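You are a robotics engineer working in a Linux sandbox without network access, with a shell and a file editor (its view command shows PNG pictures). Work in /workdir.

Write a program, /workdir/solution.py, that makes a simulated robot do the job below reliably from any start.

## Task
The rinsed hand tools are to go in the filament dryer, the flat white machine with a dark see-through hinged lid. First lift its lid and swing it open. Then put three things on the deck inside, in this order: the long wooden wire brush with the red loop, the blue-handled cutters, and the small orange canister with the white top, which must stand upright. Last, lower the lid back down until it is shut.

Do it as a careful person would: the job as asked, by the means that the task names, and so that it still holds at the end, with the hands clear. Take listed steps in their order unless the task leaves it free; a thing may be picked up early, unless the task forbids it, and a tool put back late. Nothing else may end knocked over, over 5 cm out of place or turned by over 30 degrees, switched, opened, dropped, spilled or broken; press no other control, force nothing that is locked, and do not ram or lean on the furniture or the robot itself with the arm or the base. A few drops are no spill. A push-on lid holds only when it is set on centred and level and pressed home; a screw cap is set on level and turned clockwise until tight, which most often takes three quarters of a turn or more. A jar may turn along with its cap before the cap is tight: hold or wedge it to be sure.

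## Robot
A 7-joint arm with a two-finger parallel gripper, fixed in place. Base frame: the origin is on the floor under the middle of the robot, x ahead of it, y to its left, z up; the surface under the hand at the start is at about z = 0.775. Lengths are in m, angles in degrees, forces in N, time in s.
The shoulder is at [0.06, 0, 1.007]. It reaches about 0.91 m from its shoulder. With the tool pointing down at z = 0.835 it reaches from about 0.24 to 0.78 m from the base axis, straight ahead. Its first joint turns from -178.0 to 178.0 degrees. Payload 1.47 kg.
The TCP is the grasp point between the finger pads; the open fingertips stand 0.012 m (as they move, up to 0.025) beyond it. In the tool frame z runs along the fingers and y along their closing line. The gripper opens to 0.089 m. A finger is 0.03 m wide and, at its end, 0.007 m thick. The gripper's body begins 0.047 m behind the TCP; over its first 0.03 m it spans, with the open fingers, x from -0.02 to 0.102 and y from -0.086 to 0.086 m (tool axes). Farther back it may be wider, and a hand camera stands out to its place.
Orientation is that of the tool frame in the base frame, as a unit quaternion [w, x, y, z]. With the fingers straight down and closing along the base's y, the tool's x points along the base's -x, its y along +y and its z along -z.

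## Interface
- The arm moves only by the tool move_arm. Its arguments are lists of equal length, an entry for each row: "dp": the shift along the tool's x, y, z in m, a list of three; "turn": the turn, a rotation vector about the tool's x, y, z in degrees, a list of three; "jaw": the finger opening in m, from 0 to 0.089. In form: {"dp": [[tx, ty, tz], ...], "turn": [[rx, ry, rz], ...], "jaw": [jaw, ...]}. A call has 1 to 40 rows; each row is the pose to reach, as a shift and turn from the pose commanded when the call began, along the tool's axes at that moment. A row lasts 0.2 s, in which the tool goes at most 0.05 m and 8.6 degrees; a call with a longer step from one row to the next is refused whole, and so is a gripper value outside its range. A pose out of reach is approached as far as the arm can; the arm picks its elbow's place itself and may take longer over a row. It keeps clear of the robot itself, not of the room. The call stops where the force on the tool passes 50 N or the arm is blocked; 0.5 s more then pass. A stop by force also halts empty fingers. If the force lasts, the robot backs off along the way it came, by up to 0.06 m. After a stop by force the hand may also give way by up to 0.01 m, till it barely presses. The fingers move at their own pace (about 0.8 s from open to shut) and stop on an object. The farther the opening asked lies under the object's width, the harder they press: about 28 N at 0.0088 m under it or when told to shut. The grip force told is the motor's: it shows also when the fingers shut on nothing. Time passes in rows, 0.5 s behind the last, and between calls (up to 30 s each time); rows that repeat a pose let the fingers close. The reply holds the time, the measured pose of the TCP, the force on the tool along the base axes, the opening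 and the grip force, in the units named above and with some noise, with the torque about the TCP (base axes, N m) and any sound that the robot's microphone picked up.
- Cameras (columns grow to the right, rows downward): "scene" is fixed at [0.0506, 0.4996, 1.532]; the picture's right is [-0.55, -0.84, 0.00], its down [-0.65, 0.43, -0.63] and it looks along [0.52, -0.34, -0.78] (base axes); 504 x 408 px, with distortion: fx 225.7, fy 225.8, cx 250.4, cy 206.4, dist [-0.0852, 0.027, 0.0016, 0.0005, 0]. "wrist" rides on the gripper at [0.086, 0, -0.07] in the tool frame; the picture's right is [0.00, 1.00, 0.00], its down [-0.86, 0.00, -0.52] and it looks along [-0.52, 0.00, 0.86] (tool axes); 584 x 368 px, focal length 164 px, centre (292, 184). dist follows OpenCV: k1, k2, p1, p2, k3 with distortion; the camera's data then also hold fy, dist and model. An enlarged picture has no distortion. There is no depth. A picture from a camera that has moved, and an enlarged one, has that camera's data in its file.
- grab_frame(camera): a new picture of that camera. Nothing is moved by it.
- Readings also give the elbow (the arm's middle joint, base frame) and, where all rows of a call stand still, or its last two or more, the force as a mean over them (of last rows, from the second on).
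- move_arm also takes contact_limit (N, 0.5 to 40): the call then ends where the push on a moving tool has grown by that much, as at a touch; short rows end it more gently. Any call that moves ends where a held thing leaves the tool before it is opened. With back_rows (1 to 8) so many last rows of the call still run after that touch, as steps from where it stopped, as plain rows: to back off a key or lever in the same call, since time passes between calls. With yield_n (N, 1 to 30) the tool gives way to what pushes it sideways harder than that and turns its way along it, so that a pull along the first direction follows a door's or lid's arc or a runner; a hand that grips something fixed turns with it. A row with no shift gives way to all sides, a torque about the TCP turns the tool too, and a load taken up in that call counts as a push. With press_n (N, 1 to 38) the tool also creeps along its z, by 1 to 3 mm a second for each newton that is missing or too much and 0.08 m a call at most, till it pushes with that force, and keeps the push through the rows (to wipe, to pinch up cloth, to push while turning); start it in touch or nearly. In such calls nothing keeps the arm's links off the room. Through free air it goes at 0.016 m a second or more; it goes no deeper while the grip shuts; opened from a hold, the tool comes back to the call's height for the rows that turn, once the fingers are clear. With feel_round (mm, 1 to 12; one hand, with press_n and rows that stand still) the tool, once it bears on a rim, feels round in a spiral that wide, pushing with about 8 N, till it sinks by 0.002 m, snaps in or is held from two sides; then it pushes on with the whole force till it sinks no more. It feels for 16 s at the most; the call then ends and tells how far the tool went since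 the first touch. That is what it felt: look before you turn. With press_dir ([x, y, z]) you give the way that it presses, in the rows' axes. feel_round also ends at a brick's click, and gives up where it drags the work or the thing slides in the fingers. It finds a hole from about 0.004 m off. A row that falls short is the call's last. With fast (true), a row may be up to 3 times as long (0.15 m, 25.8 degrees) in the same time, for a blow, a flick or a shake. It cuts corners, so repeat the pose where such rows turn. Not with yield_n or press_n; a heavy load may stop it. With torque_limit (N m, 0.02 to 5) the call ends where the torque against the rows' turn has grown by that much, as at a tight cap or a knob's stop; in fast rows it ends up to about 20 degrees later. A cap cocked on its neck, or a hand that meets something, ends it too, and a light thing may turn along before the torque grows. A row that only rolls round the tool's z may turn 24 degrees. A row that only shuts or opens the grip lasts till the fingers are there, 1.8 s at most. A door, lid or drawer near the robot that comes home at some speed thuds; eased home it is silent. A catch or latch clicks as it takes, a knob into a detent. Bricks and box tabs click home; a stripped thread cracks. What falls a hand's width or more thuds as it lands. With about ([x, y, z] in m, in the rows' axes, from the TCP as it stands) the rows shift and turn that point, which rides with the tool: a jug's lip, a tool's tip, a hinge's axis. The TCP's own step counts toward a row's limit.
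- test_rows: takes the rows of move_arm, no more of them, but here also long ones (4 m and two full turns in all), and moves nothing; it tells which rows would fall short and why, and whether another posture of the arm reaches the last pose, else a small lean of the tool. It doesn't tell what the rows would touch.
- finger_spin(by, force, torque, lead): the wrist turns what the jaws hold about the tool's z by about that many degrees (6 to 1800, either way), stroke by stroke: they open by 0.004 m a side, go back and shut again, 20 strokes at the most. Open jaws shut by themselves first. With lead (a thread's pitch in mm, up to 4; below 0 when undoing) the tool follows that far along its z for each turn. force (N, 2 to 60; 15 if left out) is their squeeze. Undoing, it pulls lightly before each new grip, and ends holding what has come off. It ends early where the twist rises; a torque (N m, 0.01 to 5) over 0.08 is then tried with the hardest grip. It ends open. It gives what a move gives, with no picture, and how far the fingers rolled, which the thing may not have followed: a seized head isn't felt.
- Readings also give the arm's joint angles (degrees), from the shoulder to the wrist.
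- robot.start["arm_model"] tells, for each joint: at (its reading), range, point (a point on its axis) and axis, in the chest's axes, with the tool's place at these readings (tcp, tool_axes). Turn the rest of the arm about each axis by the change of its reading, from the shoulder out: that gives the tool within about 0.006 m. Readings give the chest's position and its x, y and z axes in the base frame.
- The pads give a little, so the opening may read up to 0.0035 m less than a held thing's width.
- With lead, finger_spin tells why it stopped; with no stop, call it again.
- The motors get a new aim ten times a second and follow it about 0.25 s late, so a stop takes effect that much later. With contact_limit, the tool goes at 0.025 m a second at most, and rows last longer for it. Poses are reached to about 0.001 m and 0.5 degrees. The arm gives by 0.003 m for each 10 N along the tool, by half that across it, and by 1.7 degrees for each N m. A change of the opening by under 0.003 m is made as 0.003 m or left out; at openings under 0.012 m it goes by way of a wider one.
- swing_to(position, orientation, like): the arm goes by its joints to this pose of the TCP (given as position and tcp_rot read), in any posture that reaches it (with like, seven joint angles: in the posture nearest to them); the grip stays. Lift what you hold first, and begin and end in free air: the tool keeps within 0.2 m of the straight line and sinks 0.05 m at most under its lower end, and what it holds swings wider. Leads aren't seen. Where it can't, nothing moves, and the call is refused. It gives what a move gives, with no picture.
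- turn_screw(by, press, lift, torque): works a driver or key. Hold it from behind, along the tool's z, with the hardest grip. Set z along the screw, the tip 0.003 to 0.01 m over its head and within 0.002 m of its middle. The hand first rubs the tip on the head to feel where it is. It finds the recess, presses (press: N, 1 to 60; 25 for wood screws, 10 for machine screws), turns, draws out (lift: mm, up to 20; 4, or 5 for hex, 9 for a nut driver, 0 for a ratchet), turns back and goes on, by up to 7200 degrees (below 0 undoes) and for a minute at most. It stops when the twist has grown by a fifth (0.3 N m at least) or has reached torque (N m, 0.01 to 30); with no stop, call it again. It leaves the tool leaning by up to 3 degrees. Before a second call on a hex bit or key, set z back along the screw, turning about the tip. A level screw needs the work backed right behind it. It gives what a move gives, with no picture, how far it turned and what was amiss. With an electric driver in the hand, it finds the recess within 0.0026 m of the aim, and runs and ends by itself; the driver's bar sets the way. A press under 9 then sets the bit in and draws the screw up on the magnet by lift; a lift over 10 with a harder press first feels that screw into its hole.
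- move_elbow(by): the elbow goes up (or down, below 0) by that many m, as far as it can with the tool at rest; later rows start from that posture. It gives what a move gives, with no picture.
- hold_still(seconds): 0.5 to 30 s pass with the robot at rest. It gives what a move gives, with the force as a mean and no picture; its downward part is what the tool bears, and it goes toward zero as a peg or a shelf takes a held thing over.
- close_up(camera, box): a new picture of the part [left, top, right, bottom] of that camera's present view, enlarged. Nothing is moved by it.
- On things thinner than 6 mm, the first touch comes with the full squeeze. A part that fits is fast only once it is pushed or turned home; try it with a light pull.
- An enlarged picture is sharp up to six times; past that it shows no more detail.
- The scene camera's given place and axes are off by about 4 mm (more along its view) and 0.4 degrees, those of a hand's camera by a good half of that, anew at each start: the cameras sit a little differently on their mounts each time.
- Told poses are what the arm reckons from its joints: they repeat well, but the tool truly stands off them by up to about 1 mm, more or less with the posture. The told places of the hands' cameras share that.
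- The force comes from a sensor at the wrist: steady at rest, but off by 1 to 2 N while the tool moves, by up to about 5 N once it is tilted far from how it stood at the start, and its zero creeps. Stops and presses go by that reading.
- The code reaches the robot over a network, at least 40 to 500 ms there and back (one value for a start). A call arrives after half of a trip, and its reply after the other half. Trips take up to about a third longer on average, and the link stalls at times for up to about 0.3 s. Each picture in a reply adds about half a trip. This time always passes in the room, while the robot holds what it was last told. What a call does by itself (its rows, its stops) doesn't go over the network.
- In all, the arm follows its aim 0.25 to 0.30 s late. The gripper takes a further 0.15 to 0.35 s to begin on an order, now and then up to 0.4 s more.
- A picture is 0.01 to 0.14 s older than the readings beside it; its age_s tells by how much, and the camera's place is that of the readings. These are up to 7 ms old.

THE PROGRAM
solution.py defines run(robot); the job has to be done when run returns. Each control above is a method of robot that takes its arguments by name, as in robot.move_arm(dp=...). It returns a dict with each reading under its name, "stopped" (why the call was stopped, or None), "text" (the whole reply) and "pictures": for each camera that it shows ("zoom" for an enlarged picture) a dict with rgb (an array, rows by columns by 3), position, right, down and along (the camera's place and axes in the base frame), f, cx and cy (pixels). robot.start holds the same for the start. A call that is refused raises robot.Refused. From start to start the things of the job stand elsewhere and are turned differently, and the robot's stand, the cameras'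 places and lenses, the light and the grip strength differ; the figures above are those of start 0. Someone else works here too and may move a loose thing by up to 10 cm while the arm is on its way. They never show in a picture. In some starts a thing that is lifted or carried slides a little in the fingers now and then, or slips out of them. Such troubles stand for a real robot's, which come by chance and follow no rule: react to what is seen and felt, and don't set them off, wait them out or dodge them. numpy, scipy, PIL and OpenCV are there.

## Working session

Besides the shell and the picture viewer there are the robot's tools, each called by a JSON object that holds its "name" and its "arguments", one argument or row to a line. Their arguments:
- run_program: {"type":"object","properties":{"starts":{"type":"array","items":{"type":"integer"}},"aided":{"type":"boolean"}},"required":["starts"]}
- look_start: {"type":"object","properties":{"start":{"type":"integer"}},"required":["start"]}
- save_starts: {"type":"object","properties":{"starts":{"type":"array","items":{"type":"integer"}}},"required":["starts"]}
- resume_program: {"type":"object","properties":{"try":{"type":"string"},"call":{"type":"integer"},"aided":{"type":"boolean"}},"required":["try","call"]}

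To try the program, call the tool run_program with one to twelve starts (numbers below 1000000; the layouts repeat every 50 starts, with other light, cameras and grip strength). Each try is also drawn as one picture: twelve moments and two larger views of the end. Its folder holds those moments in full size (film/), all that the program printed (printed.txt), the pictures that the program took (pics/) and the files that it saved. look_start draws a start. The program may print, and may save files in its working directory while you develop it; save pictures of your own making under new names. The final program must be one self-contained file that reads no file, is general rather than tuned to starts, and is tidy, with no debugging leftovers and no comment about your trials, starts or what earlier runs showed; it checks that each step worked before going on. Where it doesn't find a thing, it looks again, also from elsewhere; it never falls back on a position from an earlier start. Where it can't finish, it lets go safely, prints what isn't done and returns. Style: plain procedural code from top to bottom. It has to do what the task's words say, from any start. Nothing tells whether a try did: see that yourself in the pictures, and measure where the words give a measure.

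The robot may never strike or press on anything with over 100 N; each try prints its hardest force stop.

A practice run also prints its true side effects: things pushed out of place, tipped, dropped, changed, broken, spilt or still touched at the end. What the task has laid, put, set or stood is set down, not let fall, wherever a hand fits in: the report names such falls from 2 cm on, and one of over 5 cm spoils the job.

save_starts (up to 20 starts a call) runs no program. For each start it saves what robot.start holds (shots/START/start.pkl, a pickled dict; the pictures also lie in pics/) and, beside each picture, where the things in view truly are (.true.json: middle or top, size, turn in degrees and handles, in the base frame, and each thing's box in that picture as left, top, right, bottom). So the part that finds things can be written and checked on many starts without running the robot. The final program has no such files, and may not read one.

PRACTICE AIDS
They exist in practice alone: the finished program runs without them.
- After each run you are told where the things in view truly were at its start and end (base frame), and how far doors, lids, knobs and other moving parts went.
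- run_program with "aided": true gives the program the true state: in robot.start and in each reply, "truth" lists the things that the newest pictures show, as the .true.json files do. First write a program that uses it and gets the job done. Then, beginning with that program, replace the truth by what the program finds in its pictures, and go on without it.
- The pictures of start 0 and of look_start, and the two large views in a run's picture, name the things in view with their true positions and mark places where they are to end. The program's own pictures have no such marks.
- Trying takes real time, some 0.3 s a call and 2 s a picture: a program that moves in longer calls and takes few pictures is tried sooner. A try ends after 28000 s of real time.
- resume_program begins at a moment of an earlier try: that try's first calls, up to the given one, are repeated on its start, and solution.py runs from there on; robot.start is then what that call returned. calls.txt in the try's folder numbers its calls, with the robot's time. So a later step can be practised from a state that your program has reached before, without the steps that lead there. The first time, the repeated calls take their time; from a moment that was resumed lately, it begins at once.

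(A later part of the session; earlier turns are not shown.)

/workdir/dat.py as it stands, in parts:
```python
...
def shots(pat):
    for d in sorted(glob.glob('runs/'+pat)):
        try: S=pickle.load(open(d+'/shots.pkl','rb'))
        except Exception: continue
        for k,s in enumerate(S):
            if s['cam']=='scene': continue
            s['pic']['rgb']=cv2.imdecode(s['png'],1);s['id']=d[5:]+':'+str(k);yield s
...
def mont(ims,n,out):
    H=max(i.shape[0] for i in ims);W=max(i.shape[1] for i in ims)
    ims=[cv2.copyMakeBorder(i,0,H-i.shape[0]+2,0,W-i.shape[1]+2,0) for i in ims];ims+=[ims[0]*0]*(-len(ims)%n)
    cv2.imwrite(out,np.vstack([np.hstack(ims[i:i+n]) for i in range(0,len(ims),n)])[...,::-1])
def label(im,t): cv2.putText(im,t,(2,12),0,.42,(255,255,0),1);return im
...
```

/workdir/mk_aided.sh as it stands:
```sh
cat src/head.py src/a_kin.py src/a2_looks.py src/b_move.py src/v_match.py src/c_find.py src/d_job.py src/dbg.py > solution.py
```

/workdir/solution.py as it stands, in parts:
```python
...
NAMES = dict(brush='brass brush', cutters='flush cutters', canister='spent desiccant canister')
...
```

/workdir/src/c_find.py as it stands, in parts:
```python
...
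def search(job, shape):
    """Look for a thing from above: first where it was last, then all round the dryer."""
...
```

```bash
cd /workdir && cat > t9.py <<'E'
exec(open('solution.py').read());from dat import *
ims=[]
for s in shots('013*'):
    if s['tag']=='x':
        ims.append(label(s['pic']['rgb'][20:300,100:484].copy(),s['id']))
        if len(ims)%3==0: print(s['id'],[(n[:3],s['all'][k]['centre'],s['all'][k]['tilt'],s['all'][k]['foot_top_z']) for n,k in NAMES.items()])
mont([i for k,i in enumerate(ims) if k%3],4,'v/m1.png')
E
python3 t9.py; grep -v "^obstacle\| none\|lid [0-9.]* give\|dryer err\|^shot\|swing off" runs/013_start0/log.txt | sed 's/ q \[.*\] lid/ lid/' | cut -c1-170 | sed -n '14,62p'
```

```text
013_start0:9 [('bru', [0.304, 0.79, 0.788], 5, [0.774, 0.802]), ('cut', [0.4, 0.591, 0.78], 0, [0.775, 0.785]), ('can', [0.423, 0.63, 0.801], 0, [0.775, 0.827])]
013_start0:13 [('bru', [0.304, 0.79, 0.788], 5, [0.774, 0.802]), ('cut', [0.405, 0.412, 0.811], 31, [0.775, 0.847]), ('can', [0.423, 0.63, 0.801], 0, [0.775, 0.827])]
013_start0:19 [('bru', [0.432, 0.513, 0.813], 94, [0.763, 0.862]), ('cut', [0.405, 0.412, 0.811], 31, [0.775, 0.847]), ('can', [0.433, 0.617, 0.801], 0, [0.775, 0.827])]
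013_start3:10 [('bru', [0.339, 0.755, 0.788], 5, [0.774, 0.802]), ('cut', [0.409, 0.442, 0.78], 0, [0.775, 0.785]), ('can', [0.458, 0.612, 0.801], 0, [0.775, 0.827])]
013_start3:14 [('bru', [0.339, 0.755, 0.788], 5, [0.774, 0.802]), ('cut', [0.435, 0.41, 0.783], 47, [0.74, 0.825]), ('can', [0.458, 0.612, 0.801], 0, [0.775, 0.827])]
013_start3:18 [('bru', [0.471, 0.47, 0.808], 163, [0.767, 0.849]), ('cut', [0.435, 0.41, 0.783], 47, [0.74, 0.825]), ('can', [0.468, 0.587, 0.801], 0, [0.775, 0.827])]
deck 0.9295984
pick canister [  2.   0.  40.   0.   0.   0. -60.] [ 86.3366  73.8141 -60.      56.0527  60.5921  35.9753  -2.3839] 1.014008813157077
   canister 1.00 rest 0 at [ 0.4176  0.2608 -0.026 ] yaw 0 | true [ 0.4202  0.2606 -0.026 ] tilt 0 ERR 3mm 0deg
   now 1.0065091244047135
  81.2 #39 down [0. 0. 0.] | p [0.5129, 0.6871, 0.8038] F [-0.5, -0.4, -0.2] w 0.08 lid 89.4 [0.407, 0.209, 0.833] 
  83.6 #40 gripped | p [0.5128, 0.6871, 0.804] F [-0.7, -0.2, -0.2] w 0.0435 lid 89.4 [0.407, 0.209, 0.833] 
  86.2 #41 lifted | p [0.5127, 0.6871, 0.8891] F [0.0, -0.1, -0.8] w 0.044 lid 89.4 [0.407, 0.209, 0.833] 
pick cutters [  0.   0.  20.   0.   0.   0. -40.] [ 97.0019  30.6627 -40.     104.7718  40.5916  36.9802 -41.7015] 0.43466521747960835
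   cutters 1.00 rest 0 at [ 0.2502  0.2869 -0.047 ] yaw 102 | true [ 0.2525  0.2863 -0.047 ] tilt 0 ERR 2mm 1deg
   now 0.42496918814930174
 118.9 #59 down [0. 0. 0.] | p [0.3486, 0.5596, 0.8032] F [-0.3, -0.1, -0.2] w 0.0384 lid 82.5 [0.407, 0.208, 0.83] 
 120.8 #60 gripped | p [0.3488, 0.56, 0.8035] F [0.1, 0.1, 1.6] w 0.012 lid 82.5 [0.407, 0.208, 0.83] 
 123.4 #61 lifted | p [0.3479, 0.5596, 0.8883] F [-0.5, 0.1, -1.0] w 0.012 lid 82.5 [0.407, 0.208, 0.83] 
drop way 4
pick brush [  1.   0.  30. -10.   0.   0. -80.] [ 83.7757  79.3183 -80.      40.901  105.3221  81.2833 -91.6479] 1.7755453603907065
   brush 0.97 rest 0 at [ 0.3398  0.4808 -0.044 ] yaw 134 | true [ 0.341   0.4822 -0.044 ] tilt 5 ERR 2mm -1deg
   now 2.182933356233996
 164.5 #83 down [0. 0. 0.] | p [0.3443, 0.737, 0.8078] F [-0.3, 0.0, 0.0] w 0.0461 lid 82.4 [0.407, 0.208, 0.83] 
 166.1 #84 gripped | p [0.3445, 0.7372, 0.8089] F [-0.3, 0.5, 1.2] w 0.0144 lid 82.4 [0.407, 0.208, 0.83] 
 172.4 #86 pick failed | p [0.4043, 0.6762, 0.8667] F [-0.3, -0.4, 0.0] w 0.0 lid 82.4 [0.407, 0.208, 0.83] stopped in row 6: the held thing left the tool; the commanded 
   brush 0.87 rest 0 at [ 0.3539  0.3948 -0.044 ] yaw 132 | true [ 0.3549  0.3966 -0.046 ] tilt 2 ERR 2mm -0deg
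pick brush [  1.   0.  30. -10.   0.   0. -80.] [  79.5107   77.9274  -80.       46.2348  105.5187   86.3059 -100.9334] 1.6371659513331331
   brush 0.98 rest 0 at [ 0.3535  0.3965 -0.044 ] yaw 131 | true [ 0.3549  0.3966 -0.046 ] tilt 2 ERR 1mm -1deg
   now 1.6168783145651147
 201.8 #102 down [0. 0. 0.] | p [0.4115, 0.6858, 0.8079] F [-0.4, -0.1, 0.2] w 0.0461 lid 82.4 [0.407, 0.208, 0.83] 
 203.7 #103 gripped | p [0.4126, 0.686, 0.8101] F [-0.4, -0.5, 2.9] w 0.0141 lid 82.4 [0.407, 0.208, 0.83] 
 208.2 #105 lifted | p [0.4252, 0.6708, 0.903] F [-0.4, -0.2, -0.7] w 0.0141 lid 82.4 [0.407, 0.208, 0.83] 
drop way 4
```

View /workdir/v/m1.png

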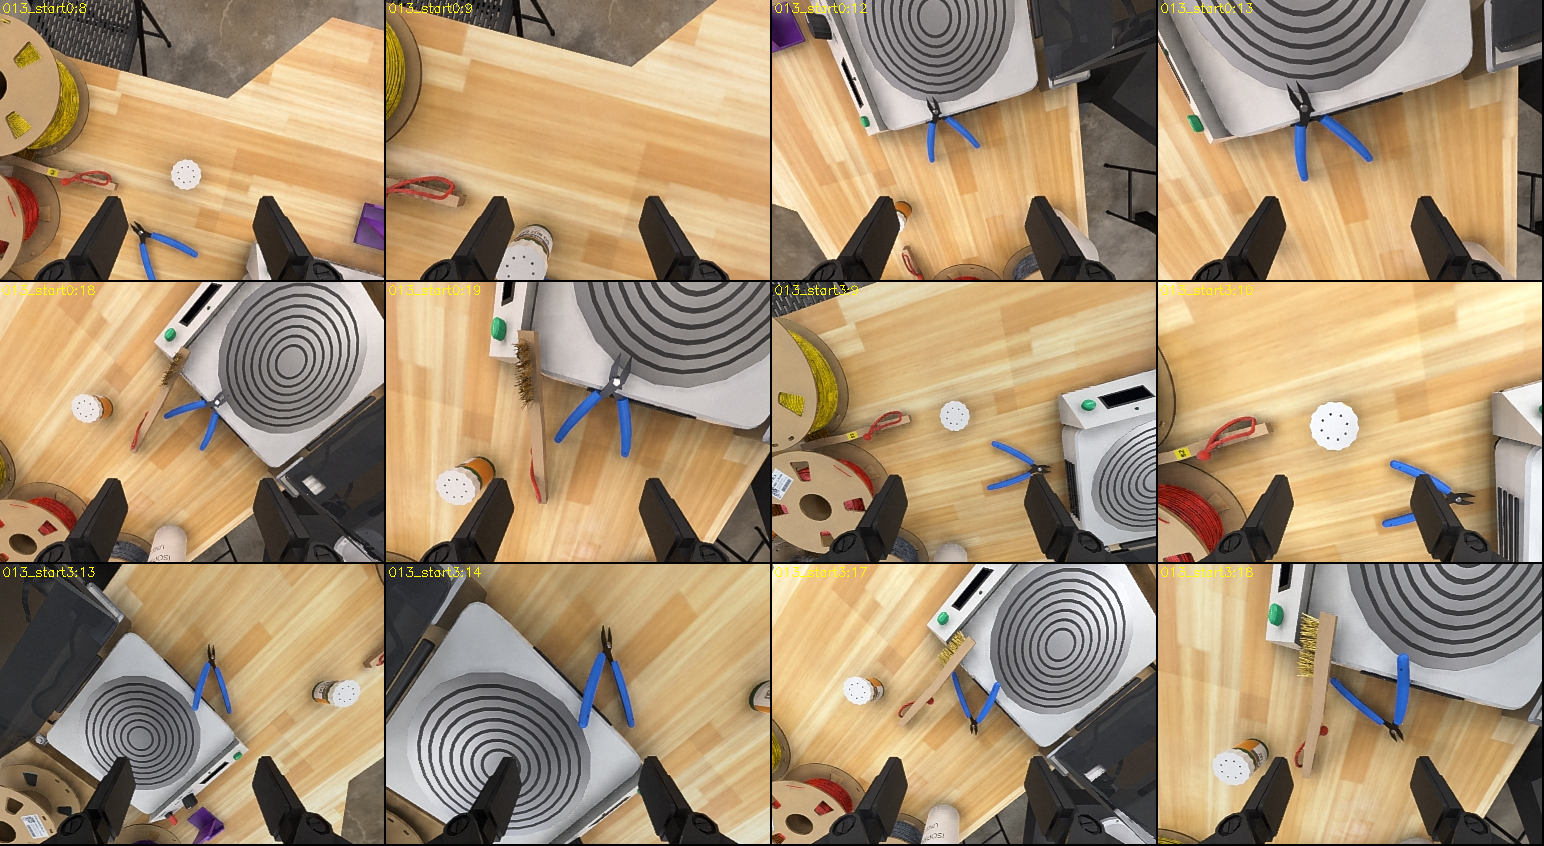

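```bash
cd /workdir && sh mk_aided.sh && cat > lg.sh <<'E'
# one line for each event worth a look
for d in runs/$1*; do echo "== $d $(tail -1 $d/printed.txt | cut -c1-60)"; grep -E "^pick|failed|not carried|no way|refused|lowered|placed|gripped|ERR [0-9][0-9]+mm|search|lid -?[0-9]\.[0-9] give" $d/log.txt | python3 -c "
import sys,re
o=[]
for l in sys.stdin:
    if l.startswith('pick'): m=re.match(r'pick (\w+) \[(.*?)\].* (\S+)$',l); o.append('| '+m[1][:3]+' '+','.join(x.rstrip('.') for x in m[2].split())+f' c{float(m[3]):.1f}')
    elif 'handle gripped' in l: o.append('| H')
    elif 'gripped' in l: o.append('w'+re.search(r' w 0\.0(\d\d?)',l+'0')[1] if re.search(r' w 0\.0\d',l) else 'w0')
    elif 'failed' in l or 'not carried' in l: o.append(('FAILED' if 'failed' in l else 'NOTCARRIED')+re.search(r'#\d+',l)[0]+' z'+re.search(r', ([\d.]+)\] F',l)[1]+(' left' if 'left the' in l else ' force' if 'force' in l else ''))
    elif 'lowered' in l: o.append('low%d'%round(1000*float(re.search(r'lowered (\S+)',l)[1]))+(' LEFT' if 'left the' in l else ''))
    elif 'placed' in l: m=re.findall(r'-?\d\.\d*',l); o.append('off%d wall%d'%(1000*(float(m[0])**2+float(m[1])**2)**.5,1000*float(m[3])) if len(m)>3 else 'UNSEEN')
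    elif 'ERR' in l: o.append('('+l.split()[0][:3]+' '+l.split()[1]+' tilt'+l.split('tilt')[1].strip()+')')
    elif 'give' in l: o.append('lid'+l.split('lid ')[1].split()[0])
    else: o.append(l.strip()[:40])
print(' '.join(o))"; done
E
sh lg.sh 012
```

```text
== runs/012_start1 Done: the three things are in the dryer and its lid is shut.
| H | bru 1,0,40,-5,0,0,-80 c1.5 w27 low2 off7 wall34 | cut 3,180,30,0,0,0,-20 c1.9 w11 low1 off4 wall18 | can 7,180,20,0,0,0,-20 c0.7 w43 FAILED#85 z0.8692 left | can 7,0,-20,0,0,0,-20 c0.6 w44 low-2 off1 wall45 | H lid1.0 lid0.3
== runs/012_start15 Done: the three things are in the dryer and its lid is shut.
| H | bru 1,0,20,0,0,0,-40 c0.8 w26 NOTCARRIED#46 z0.9522 left | bru 0,0,20,0,0,0,-40 c0.3 FAILED#60 z0.8148 force | bru 0,0,20,5,0,0,-60 c0.5 w16 low0 off0 wall30 | cut 3,0,-30,0,0,0,0 c1.7 w11 low1 off2 wall25 | can 7,180,20,0,0,0,0 c0.6 w44 low-1 off3 wall45 | H lid1.0 lid-0.2
== runs/012_start2 Done: the three things are in the dryer and its lid is shut.
| H | bru 1,0,30,-5,0,0,-80 c1.3 w26 FAILED#41 z0.9008 left | bru 0,0,40,0,0,0,-60 c0.6 w16 low3 off2 wall29 | cut 0,180,30,-5,0,0,0 c2.3 w11 low0 off7 wall20 | can 6,180,30,0,0,0,0 c1.5 | can 8,180,30,0,0,0,0 c1.5 w43 low4 off2 wall24 | H lid1.0 lid0.2
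== runs/012_start7 TypeError: slice indices must be integers or None or have an
| H | bru 1,180,-10,0,0,0,-40 c0.7 w24 low-1 off6 wall26 | cut 0,0,-30,0,0,0,0 c1.4 w11 low5 off7 wall23
```

{"name": "run_program", "arguments": {
  "starts": [7,6,8,9,10,11,12,13],
  "aided": true
}}

```text
start 7: the program ran to its end; ended at 340 s after 166 calls; force stops 0; side effects: none; picture: runs/014_start7/film.png
truly, at the start (base frame, m): filament dryer lid middle [0.47, -0.09, 0.888], turned to -0.0 degrees (shut 0.0, open 100.0); brass brush middle [0.673, 0.394, 0.788], turned 0.0 degrees; flush cutters middle [0.537, 0.175, 0.78], turned 74.0 degrees; spent desiccant canister middle [0.773, 0.115, 0.801], turned 74.0 degrees; filament dryer plug middle [0.29, 0.01, 0.83], turned -6.0 degrees
truly, at the end (base frame, m): filament dryer lid middle [0.47, -0.09, 0.888], turned to -0.0 degrees (shut 0.0, open 100.0); filament dryer middle [0.485, -0.09, 0.808], turned 90.0 degrees; filament dryer heat dial middle [0.623, -0.125, 0.824], turned to 0.0 degrees (shut 0.0, open 120.0); filament dryer power switch middle [0.63, -0.184, 0.822], turned to -0.0 degrees (shut 0.0, open 44.0); filament dryer plug middle [0.29, 0.01, 0.83], turned -6.0 degrees; untrimmed phone stand middle [0.72, -0.17, 0.815], turned 90.0 degrees; filament dryer cord middle [0.29, -0.137, 0.79]; isopropyl bottle cap middle [0.343, 0.312, 0.928], turned 91.0 degrees
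truly, parts that move: filament dryer lid turns from 0 (shut) to 100 (open) degrees: -0 at the start, -0 to 88.7 on the way, -0 at the end; flush cutters handle turns from 0 (shut) to 19 (open) degrees: -0 at the start, -0 to -0 on the way, -0 at the end; winder take up turntable turns from 0 (shut) to 360 (open) degrees: -0 at the start, -0 to -0 on the way, -0 at the end; spool winder crank turns from 0 (shut) to 360 (open) degrees: -0 at the start, -0 to -0 on the way, -0 at the end; filament dryer heat dial turns from 0 (shut) to 120 (open) degrees: 0 at the start, 0 to 0 on the way, 0 at the end; filament dryer power switch turns from 0 (shut) to 44 (open) degrees: -0 at the start, -0 to -0 on the way, -0 at the end; winder supply turntable turns from 0 (shut) to 360 (open) degrees: 0 at the start, 0 to 0 on the way, 0 at the end; filament dryer start button slides from 0 (shut) to 4 (open) mm: -0 at the start, -0 to -0 on the way, -0 at the end
Done: the three things are in the dryer and its lid is shut.

start 6: the program ran to its end; ended at 382 s after 171 calls; force stops 0; side effects: none; picture: runs/014_start6/film.png
truly, at the start (base frame, m): filament dryer lid middle [0.466, 0.268, 0.888], turned to -0.0 degrees (shut 0.0, open 100.0); brass brush middle [0.269, 0.755, 0.788], turned 45.0 degrees; flush cutters middle [0.495, 0.587, 0.78], turned 173.0 degrees; spent desiccant canister middle [0.286, 0.595, 0.801], turned 101.0 degrees; isopropyl bottle cap middle [0.093, 0.463, 0.928], turned 136.0 degrees
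truly, at the end (base frame, m): filament dryer lid middle [0.466, 0.268, 0.888], turned to -0.0 degrees (shut 0.0, open 100.0); filament dryer middle [0.477, 0.279, 0.808], turned 135.0 degrees; filament dryer heat dial middle [0.6, 0.352, 0.824], turned to 0.0 degrees (shut 0.0, open 120.0); filament dryer power switch middle [0.646, 0.315, 0.822], turned to -0.0 degrees (shut 0.0, open 44.0); filament dryer plug middle [0.269, 0.212, 0.83], turned 39.0 degrees; untrimmed phone stand middle [0.7, 0.389, 0.815], turned 135.0 degrees; filament dryer cord middle [0.372, 0.108, 0.79]; isopropyl bottle cap middle [0.093, 0.463, 0.928], turned 136.0 degrees
truly, parts that move: filament dryer lid turns from 0 (shut) to 100 (open) degrees: -0 at the start, -0 to 85.3 on the way, -0 at the end; filament dryer heat dial turns from 0 (shut) to 120 (open) degrees: 0 at the start, 0 to 0 on the way, 0 at the end; winder take up turntable turns from 0 (shut) to 360 (open) degrees: -0 at the start, -0 to -0 on the way, -0 at the end; spool winder crank turns from 0 (shut) to 360 (open) degrees: -0 at the start, -0 to -0 on the way, -0 at the end; filament dryer power switch turns from 0 (shut) to 44 (open) degrees: -0 at the start, -0 to -0 on the way, -0 at the end; flush cutters handle turns from 0 (shut) to 19 (open) degrees: -0 at the start, -0 to -0 on the way, -0 at the end; filament dryer start button slides from 0 (shut) to 4 (open) mm: -0 at the start, -0 to -0 on the way, -0 at the end
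Done: the three things are in the dryer and its lid is shut.

start 8: the program ran to its end; ended at 267 s after 142 calls; force stops 0; side effects: none; picture: runs/014_start8/film.png
truly, at the start (base frame, m): filament dryer lid middle [0.431, 0.304, 0.888], turned to -0.0 degrees (shut 0.0, open 100.0); brass brush middle [0.233, 0.79, 0.788], turned 45.0 degrees; flush cutters middle [0.234, 0.479, 0.78], turned 129.0 degrees; spent desiccant canister middle [0.296, 0.595, 0.801], turned -72.0 degrees
truly, at the end (base frame, m): filament dryer lid middle [0.431, 0.303, 0.888], turned to -0.0 degrees (shut 0.0, open 100.0); filament dryer middle [0.441, 0.313, 0.808], turned 135.0 degrees; filament dryer start button middle [0.465, 0.477, 0.819], slid to -0.0 (shut 0.0, open 0.004); filament dryer heat dial middle [0.564, 0.387, 0.824], turned to 0.0 degrees (shut 0.0, open 120.0); filament dryer power switch middle [0.61, 0.351, 0.822], turned to -0.0 degrees (shut 0.0, open 44.0); filament dryer plug middle [0.233, 0.247, 0.83], turned 39.0 degrees; untrimmed phone stand middle [0.665, 0.424, 0.815], turned 135.0 degrees; filament dryer cord middle [0.337, 0.143, 0.79]; isopropyl bottle cap middle [0.057, 0.498, 0.928], turned 136.0 degrees
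truly, parts that move: filament dryer lid turns from 0 (shut) to 100 (open) degrees: -0 at the start, -0 to 89.3 on the way, -0 at the end; filament dryer heat dial turns from 0 (shut) to 120 (open) degrees: 0 at the start, 0 to 0 on the way, 0 at the end; filament dryer start button slides from 0 (shut) to 4 (open) mm: -0 at the start, -0 to -0 on the way, -0 at the end; winder take up turntable turns from 0 (shut) to 360 (open) degrees: -0 at the start, -0 to -0 on the way, -0 at the end; flush cutters handle turns from 0 (shut) to 19 (open) degrees: -0 at the start, -0 to -0 on the way, -0 at the end; spool winder crank turns from 0 (shut) to 360 (open) degrees: -0 at the start, -0 to -0 on the way, -0 at the end; filament dryer power switch turns from 0 (shut) to 44 (open) degrees: -0 at the start, -0 to -0 on the way, -0 at the end
Done: the three things are in the dryer and its lid is shut.

start 9: the program ran to its end; ended at 247 s after 120 calls; force stops 0; side effects: none; picture: runs/014_start9/film.png
truly, at the start (base frame, m): filament dryer lid middle [0.466, 0.268, 0.888], turned to -0.0 degrees (shut 0.0, open 100.0); brass brush middle [0.269, 0.755, 0.788], turned 45.0 degrees; flush cutters middle [0.299, 0.578, 0.78], turned 108.0 degrees; spent desiccant canister middle [0.553, 0.663, 0.801], turned -138.0 degrees; filament dryer plug middle [0.269, 0.212, 0.83], turned 39.0 degrees; filament dryer cord middle [0.372, 0.108, 0.79]
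truly, at the end (base frame, m): filament dryer lid middle [0.466, 0.268, 0.888], turned to -0.0 degrees (shut 0.0, open 100.0); filament dryer middle [0.477, 0.279, 0.808], turned 135.0 degrees; filament dryer heat dial middle [0.6, 0.352, 0.824], turned to 0.0 degrees (shut 0.0, open 120.0); filament dryer power switch middle [0.646, 0.315, 0.822], turned to -0.0 degrees (shut 0.0, open 44.0); filament dryer plug middle [0.269, 0.212, 0.83], turned 39.0 degrees; untrimmed phone stand middle [0.7, 0.389, 0.815], turned 135.0 degrees; filament dryer cord middle [0.372, 0.108, 0.79]; isopropyl bottle cap middle [0.093, 0.463, 0.928], turned 136.0 degrees
truly, parts that move: filament dryer lid turns from 0 (shut) to 100 (open) degrees: -0 at the start, -0 to 89.4 on the way, -0 at the end; filament dryer heat dial turns from 0 (shut) to 120 (open) degrees: 0 at the start, 0 to 0 on the way, 0 at the end; winder take up turntable turns from 0 (shut) to 360 (open) degrees: -0 at the start, -0 to -0 on the way, -0 at the end; spool winder crank turns from 0 (shut) to 360 (open) degrees: -0 at the start, -0 to -0 on the way, -0 at the end; filament dryer power switch turns from 0 (shut) to 44 (open) degrees: -0 at the start, -0 to -0 on the way, -0 at the end; flush cutters handle turns from 0 (shut) to 19 (open) degrees: -0 at the start, -0 to -0 on the way, -0 at the end; filament dryer start button slides from 0 (shut) to 4 (open) mm: -0 at the start, -0 to -0 on the way, -0 at the end; winder supply turntable turns from 0 (shut) to 360 (open) degrees: 0 at the start, 0 to 0 on the way, 0 at the end
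Done: the three things are in the dryer and its lid is shut.

start 10: the program ran to its end; ended at 226 s after 101 calls; force stops 0; side effects: none; picture: runs/014_start10/film.png
truly, at the start (base frame, m): filament dryer lid middle [0.42, -0.24, 0.888], turned to -0.0 degrees (shut 0.0, open 100.0); brass brush middle [0.623, 0.244, 0.788], turned 0.0 degrees; flush cutters middle [0.503, 0.057, 0.78], turned 3.0 degrees; spent desiccant canister middle [0.773, 0.051, 0.801], turned 158.0 degrees; filament dryer plug middle [0.24, -0.14, 0.83], turned -6.0 degrees
truly, at the end (base frame, m): filament dryer lid middle [0.42, -0.24, 0.888], turned to -0.0 degrees (shut 0.0, open 100.0); filament dryer middle [0.435, -0.24, 0.808], turned 90.0 degrees; filament dryer heat dial middle [0.573, -0.275, 0.824], turned to 0.0 degrees (shut 0.0, open 120.0); filament dryer power switch middle [0.58, -0.334, 0.822], turned to -0.0 degrees (shut 0.0, open 44.0); filament dryer plug middle [0.24, -0.14, 0.83], turned -6.0 degrees; untrimmed phone stand middle [0.67, -0.32, 0.815], turned 90.0 degrees; filament dryer cord middle [0.24, -0.287, 0.79]; isopropyl bottle cap middle [0.293, 0.162, 0.928], turned 91.0 degrees
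truly, parts that move: filament dryer lid turns from 0 (shut) to 100 (open) degrees: -0 at the start, -0 to 89.2 on the way, -0 at the end; flush cutters handle turns from 0 (shut) to 19 (open) degrees: -0 at the start, -0 to -0 on the way, -0 at the end; filament dryer heat dial turns from 0 (shut) to 120 (open) degrees: 0 at the start, 0 to 0 on the way, 0 at the end; filament dryer power switch turns from 0 (shut) to 44 (open) degrees: -0 at the start, -0 to -0 on the way, -0 at the end; winder take up turntable turns from 0 (shut) to 360 (open) degrees: -0 at the start, -0 to -0 on the way, -0 at the end; spool winder crank turns from 0 (shut) to 360 (open) degrees: -0 at the start, -0 to -0 on the way, -0 at the end; filament dryer start button slides from 0 (shut) to 4 (open) mm: -0 at the start, -0 to -0 on the way, -0 at the end
Done: the three things are in the dryer and its lid is shut.

start 11: the program ran to its end; ended at 221 s after 110 calls; force stops 0; side effects: none; picture: runs/014_start11/film.png
truly, at the start (base frame, m): filament dryer lid middle [0.466, 0.268, 0.888], turned to -0.0 degrees (shut 0.0, open 100.0); brass brush middle [0.269, 0.755, 0.788], turned 45.0 degrees; flush cutters middle [0.253, 0.534, 0.78], turned 169.0 degrees; spent desiccant canister middle [0.455, 0.544, 0.801], turned 55.0 degrees
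truly, at the end (base frame, m): filament dryer lid middle [0.466, 0.268, 0.888], turned to -0.0 degrees (shut 0.0, open 100.0); filament dryer middle [0.477, 0.278, 0.808], turned 135.0 degrees; filament dryer heat dial middle [0.599, 0.352, 0.824], turned to 0.0 degrees (shut 0.0, open 120.0); filament dryer power switch middle [0.646, 0.315, 0.822], turned to -0.0 degrees (shut 0.0, open 44.0); filament dryer plug middle [0.269, 0.212, 0.83], turned 39.0 degrees; untrimmed phone stand middle [0.7, 0.389, 0.815], turned 135.0 degrees; filament dryer cord middle [0.373, 0.108, 0.79]; isopropyl bottle cap middle [0.093, 0.463, 0.928], turned 136.0 degrees
truly, parts that move: filament dryer lid turns from 0 (shut) to 100 (open) degrees: -0 at the start, -0 to 89.2 on the way, -0 at the end; filament dryer heat dial turns from 0 (shut) to 120 (open) degrees: 0 at the start, 0 to 0 on the way, 0 at the end; winder take up turntable turns from 0 (shut) to 360 (open) degrees: -0 at the start, -0 to -0 on the way, -0 at the end; spool winder crank turns from 0 (shut) to 360 (open) degrees: -0 at the start, -0 to -0 on the way, -0 at the end; filament dryer power switch turns from 0 (shut) to 44 (open) degrees: -0 at the start, -0 to -0 on the way, -0 at the end; flush cutters handle turns from 0 (shut) to 19 (open) degrees: -0 at the start, -0 to -0 on the way, -0 at the end; filament dryer start button slides from 0 (shut) to 4 (open) mm: -0 at the start, -0 to -0 on the way, -0 at the end
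Done: the three things are in the dryer and its lid is shut.

start 12: the program ran to its end; ended at 346 s after 141 calls; force stops 0; side effects: none; picture: runs/014_start12/film.png
truly, at the start (base frame, m): filament dryer lid middle [0.42, -0.54, 0.888], turned to -0.0 degrees (shut 0.0, open 100.0); brass brush middle [0.623, -0.056, 0.788], turned 0.0 degrees; flush cutters middle [0.286, -0.282, 0.78], turned -172.0 degrees; spent desiccant canister middle [0.795, -0.2, 0.801], turned 99.0 degrees; isopropyl bottle cap middle [0.293, -0.138, 0.928], turned 91.0 degrees; filament dryer plug middle [0.24, -0.44, 0.83], turned -6.0 degrees; isopropyl bottle middle [0.293, -0.138, 0.854], turned 91.0 degrees; flush cutters handle middle [0.334, -0.257, 0.78], turned to -0.0 degrees (shut 0.0, open 19.0)
truly, at the end (base frame, m): filament dryer lid middle [0.42, -0.539, 0.888], turned to -0.0 degrees (shut 0.0, open 100.0); filament dryer middle [0.435, -0.539, 0.808], turned 90.0 degrees; filament dryer heat dial middle [0.573, -0.576, 0.824], turned to 0.0 degrees (shut 0.0, open 120.0); filament dryer power switch middle [0.58, -0.635, 0.822], turned to -0.0 degrees (shut 0.0, open 44.0); filament dryer plug middle [0.24, -0.44, 0.83], turned -6.0 degrees; filament dryer cord middle [0.24, -0.586, 0.79]; untrimmed phone stand middle [0.67, -0.62, 0.815], turned 90.0 degrees; isopropyl bottle cap middle [0.293, -0.138, 0.928], turned 91.0 degrees
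truly, parts that move: filament dryer lid turns from 0 (shut) to 100 (open) degrees: -0 at the start, -0 to 88.8 on the way, -0 at the end; flush cutters handle turns from 0 (shut) to 19 (open) degrees: -0 at the start, -0 to -0 on the way, -0 at the end; filament dryer heat dial turns from 0 (shut) to 120 (open) degrees: 0 at the start, 0 to 0 on the way, 0 at the end; filament dryer power switch turns from 0 (shut) to 44 (open) degrees: -0 at the start, -0 to -0 on the way, -0 at the end; filament dryer start button slides from 0 (shut) to 4 (open) mm: -0 at the start, -0 to -0 on the way, -0 at the end; spool winder crank turns from 0 (shut) to 360 (open) degrees: -0 at the start, -0 to -0 on the way, -0 at the end; winder take up turntable turns from 0 (shut) to 360 (open) degrees: -0 at the start, -0 to -0 on the way, -0 at the end
Done: the three things are in the dryer and its lid is shut.

start 13: the program ran to its end; ended at 210 s after 105 calls; force stops 0; side effects: none; picture: runs/014_start13/film.png
truly, at the start (base frame, m): filament dryer lid middle [0.47, -0.19, 0.888], turned to -0.0 degrees (shut 0.0, open 100.0); brass brush middle [0.673, 0.294, 0.788], turned 0.0 degrees; flush cutters middle [0.452, 0.052, 0.78], turned 12.0 degrees; spent desiccant canister middle [0.819, 0.135, 0.801], turned -62.0 degrees; isopropyl bottle cap middle [0.343, 0.212, 0.928], turned 91.0 degrees
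truly, at the end (base frame, m): filament dryer lid middle [0.47, -0.19, 0.888], turned to -0.0 degrees (shut 0.0, open 100.0); filament dryer middle [0.484, -0.19, 0.808], turned 90.0 degrees; filament dryer heat dial middle [0.623, -0.225, 0.824], turned to 0.0 degrees (shut 0.0, open 120.0); filament dryer power switch middle [0.63, -0.284, 0.822], turned to -0.0 degrees (shut 0.0, open 44.0); filament dryer plug middle [0.29, -0.09, 0.83], turned -6.0 degrees; untrimmed phone stand middle [0.72, -0.27, 0.815], turned 90.0 degrees; filament dryer cord middle [0.29, -0.237, 0.79]; empty spool middle [0.4, -0.484, 0.836], turned 10.0 degrees
truly, parts that move: filament dryer lid turns from 0 (shut) to 100 (open) degrees: -0 at the start, -0 to 86.7 on the way, -0 at the end; winder take up turntable turns from 0 (shut) to 360 (open) degrees: -0 at the start, -0 to -0 on the way, -0 at the end; spool winder crank turns from 0 (shut) to 360 (open) degrees: -0 at the start, -0 to -0 on the way, -0 at the end; flush cutters handle turns from 0 (shut) to 19 (open) degrees: -0 at the start, -0 to -0 on the way, -0 at the end; filament dryer heat dial turns from 0 (shut) to 120 (open) degrees: 0 at the start, 0 to 0 on the way, 0 at the end; filament dryer power switch turns from 0 (shut) to 44 (open) degrees: -0 at the start, -0 to -0 on the way, -0 at the end; filament dryer start button slides from 0 (shut) to 4 (open) mm: -0 at the start, -0 to -0 on the way, -0 at the end
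Done: the three things are in the dryer and its lid is shut.
```

```bash
cd /workdir && cat lg.sh && sh lg.sh 014 && wc -l src/*.py
```

```text
# one line for each event worth a look
for d in runs/$1*; do echo "== $d $(tail -1 $d/printed.txt | cut -c1-60)"; grep -E "^pick|failed|not carried|no way|refused|lowered|placed|gripped|ERR [0-9][0-9]+mm|search|lid -?[0-9]\.[0-9] give" $d/log.txt | python3 -c "
import sys,re
o=[]
for l in sys.stdin:
    if l.startswith('pick'): m=re.match(r'pick (\w+) \[(.*?)\].* (\S+)$',l); o.append('| '+m[1][:3]+' '+','.join(x.rstrip('.') for x in m[2].split())+f' c{float(m[3]):.1f}')
    elif 'handle gripped' in l: o.append('| H')
    elif 'gripped' in l: o.append('w'+re.search(r' w 0\.0(\d\d?)',l+'0')[1] if re.search(r' w 0\.0\d',l) else 'w0')
    elif 'failed' in l or 'not carried' in l: o.append(('FAILED' if 'failed' in l else 'NOTCARRIED')+re.search(r'#\d+',l)[0]+' z'+re.search(r', ([\d.]+)\] F',l)[1]+(' left' if 'left the' in l else ' force' if 'force' in l else ''))
    elif 'lowered' in l: o.append('low%d'%round(1000*float(re.search(r'lowered (\S+)',l)[1]))+(' LEFT' if 'left the' in l else ''))
    elif 'placed' in l: m=re.findall(r'-?\d\.\d*',l); o.append('off%d wall%d'%(1000*(float(m[0])**2+float(m[1])**2)**.5,1000*float(m[3])) if len(m)>3 else 'UNSEEN')
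    elif 'ERR' in l: o.append('('+l.split()[0][:3]+' '+l.split()[1]+' tilt'+l.split('tilt')[1].strip()+')')
    elif 'give' in l: o.append('lid'+l.split('lid ')[1].split()[0])
    else: o.append(l.strip()[:40])
print(' '.join(o))"; done
== runs/014_start10 Done: the three things are in the dryer and its lid is shut.
| H | bru 1,0,20,0,0,0,0 c0.6 w25 low0 off8 wall33 | cut 3,180,-10,0,0,0,0 c0.9 w12 low4 off4 wall20 | can 6,180,50,0,0,0,0 c1.0 w44 low1 off3 wall52 | H lid1.0 lid0.3
== runs/014_start11 Done: the three things are in the dryer and its lid is shut.
| H | bru 1,0,20,-5,0,0,-60 c1.0 w26 low-1 off5 wall30 | cut 0,180,-10,0,0,0,-20 c0.9 w12 low-1 off1 wall24 | can 0,180,-30,0,0,0,-20 c1.4 w44 low0 off2 wall56 | H lid1.0 lid-1.2
== runs/014_start12 Done: the three things are in the dryer and its lid is shut.
| H | bru 1,0,20,0,0,0,0 c0.6 w26 low4 off8 wall32 | cut 3,0,-10,0,0,0,0 c1.1 w12 low-2 off6 wall14 | can 7,180,40,0,0,0,0 c0.8 w44 low5 off1 wall46 | H lid1.0 lid0.8 | H | H lid1.0 lid0.8
== runs/014_start13 Done: the three things are in the dryer and its lid is shut.
| H | bru 1,0,20,0,0,0,0 c0.6 w26 low-1 off3 wall33 | cut 3,180,20,0,0,0,0 c1.3 w12 low3 off10 wall9 | can 7,180,50,0,0,0,-20 c1.3 w44 low0 off2 wall51 | H lid1.0 lid0.2
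== runs/014_start6 Done: the three things are in the dryer and its lid is shut.
| H | bru 1,0,20,-5,0,0,-60 c1.0 w26 low4 off12 wall29 | cut 0,180,30,0,0,0,-60 c1.7 w11 NOTCARRIED#62 z0.8986 left | cut 0,180,30,0,0,0,-60 c1.7 w0 FAILED#76 z0.8037 | cut 3,0,30,5,0,0,-60 c1.8 w12 FAILED#92 z0.8493 left | cut 3,0,30,5,0,0,-60 c1.8 w12 low-2 off3 wall23 | can 0,0,20,0,0,0,0 c1.7 w44 FAILED#125 z0.8691 left | can 5,0,50,0,0,0,0 c1.3 w44 low-1 off1 wall34 | H lid1.0 lid-0.1
== runs/014_start7 Done: the three things are in the dryer and its lid is shut.
| H | bru 1,0,20,0,0,0,-40 c0.7 w26 low4 off11 wall31 | cut 3,180,-20,0,0,0,-20 c0.9 w0 FAILED#67 z0.8034 | cut 0,180,-10,0,0,0,0 c0.8 w11 low-2 off2 wall22 | can 8,0,-30,0,0,0,-40 c1.3 w44 low-2 off7 wall48 | H lid1.0 lid0.8 | H | H lid1.0 lid0.6
== runs/014_start8 Done: the three things are in the dryer and its lid is shut.
| H | bru 1,0,30,-5,12,0,-80 c1.4 w26 FAILED#46 z0.9341 left | bru 0,0,20,0,0,0,-80 c0.6 w16 FAILED#62 z0.8642 left | bru 0,0,20,-5,0,0,-60 c0.7 w16 low-1 off1 wall28 | cut 3,180,0,-5,0,0,-20 c2.1 w12 low-3 off0 wall19 | can 1,0,40,0,0,0,0 c0.9 w44 low16 off3 wall52 | H lid1.0 lid0.5
== runs/014_start9 Done: the three things are in the dryer and its lid is shut.
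(bru 0.62 tilt5 ERR 100mm -141deg) | H | bru 1,0,20,-5,12,0,-60 c1.0 w26 low0 off9 wall32 | cut 0,180,-10,0,0,0,0 c1.0 w11 low1 off2 wall24 | can 3,0,40,0,0,0,-80 c1.5 w44 low12 off2 wall50 | H lid1.0 lid0.4
   86 src/a2_looks.py
  152 src/a_kin.py
  252 src/b_move.py
  185 src/c_find.py
   42 src/c_truth.py
  378 src/d_job.py
   49 src/dbg.py
   40 src/head.py
  111 src/v_match.py
 1295 total
```

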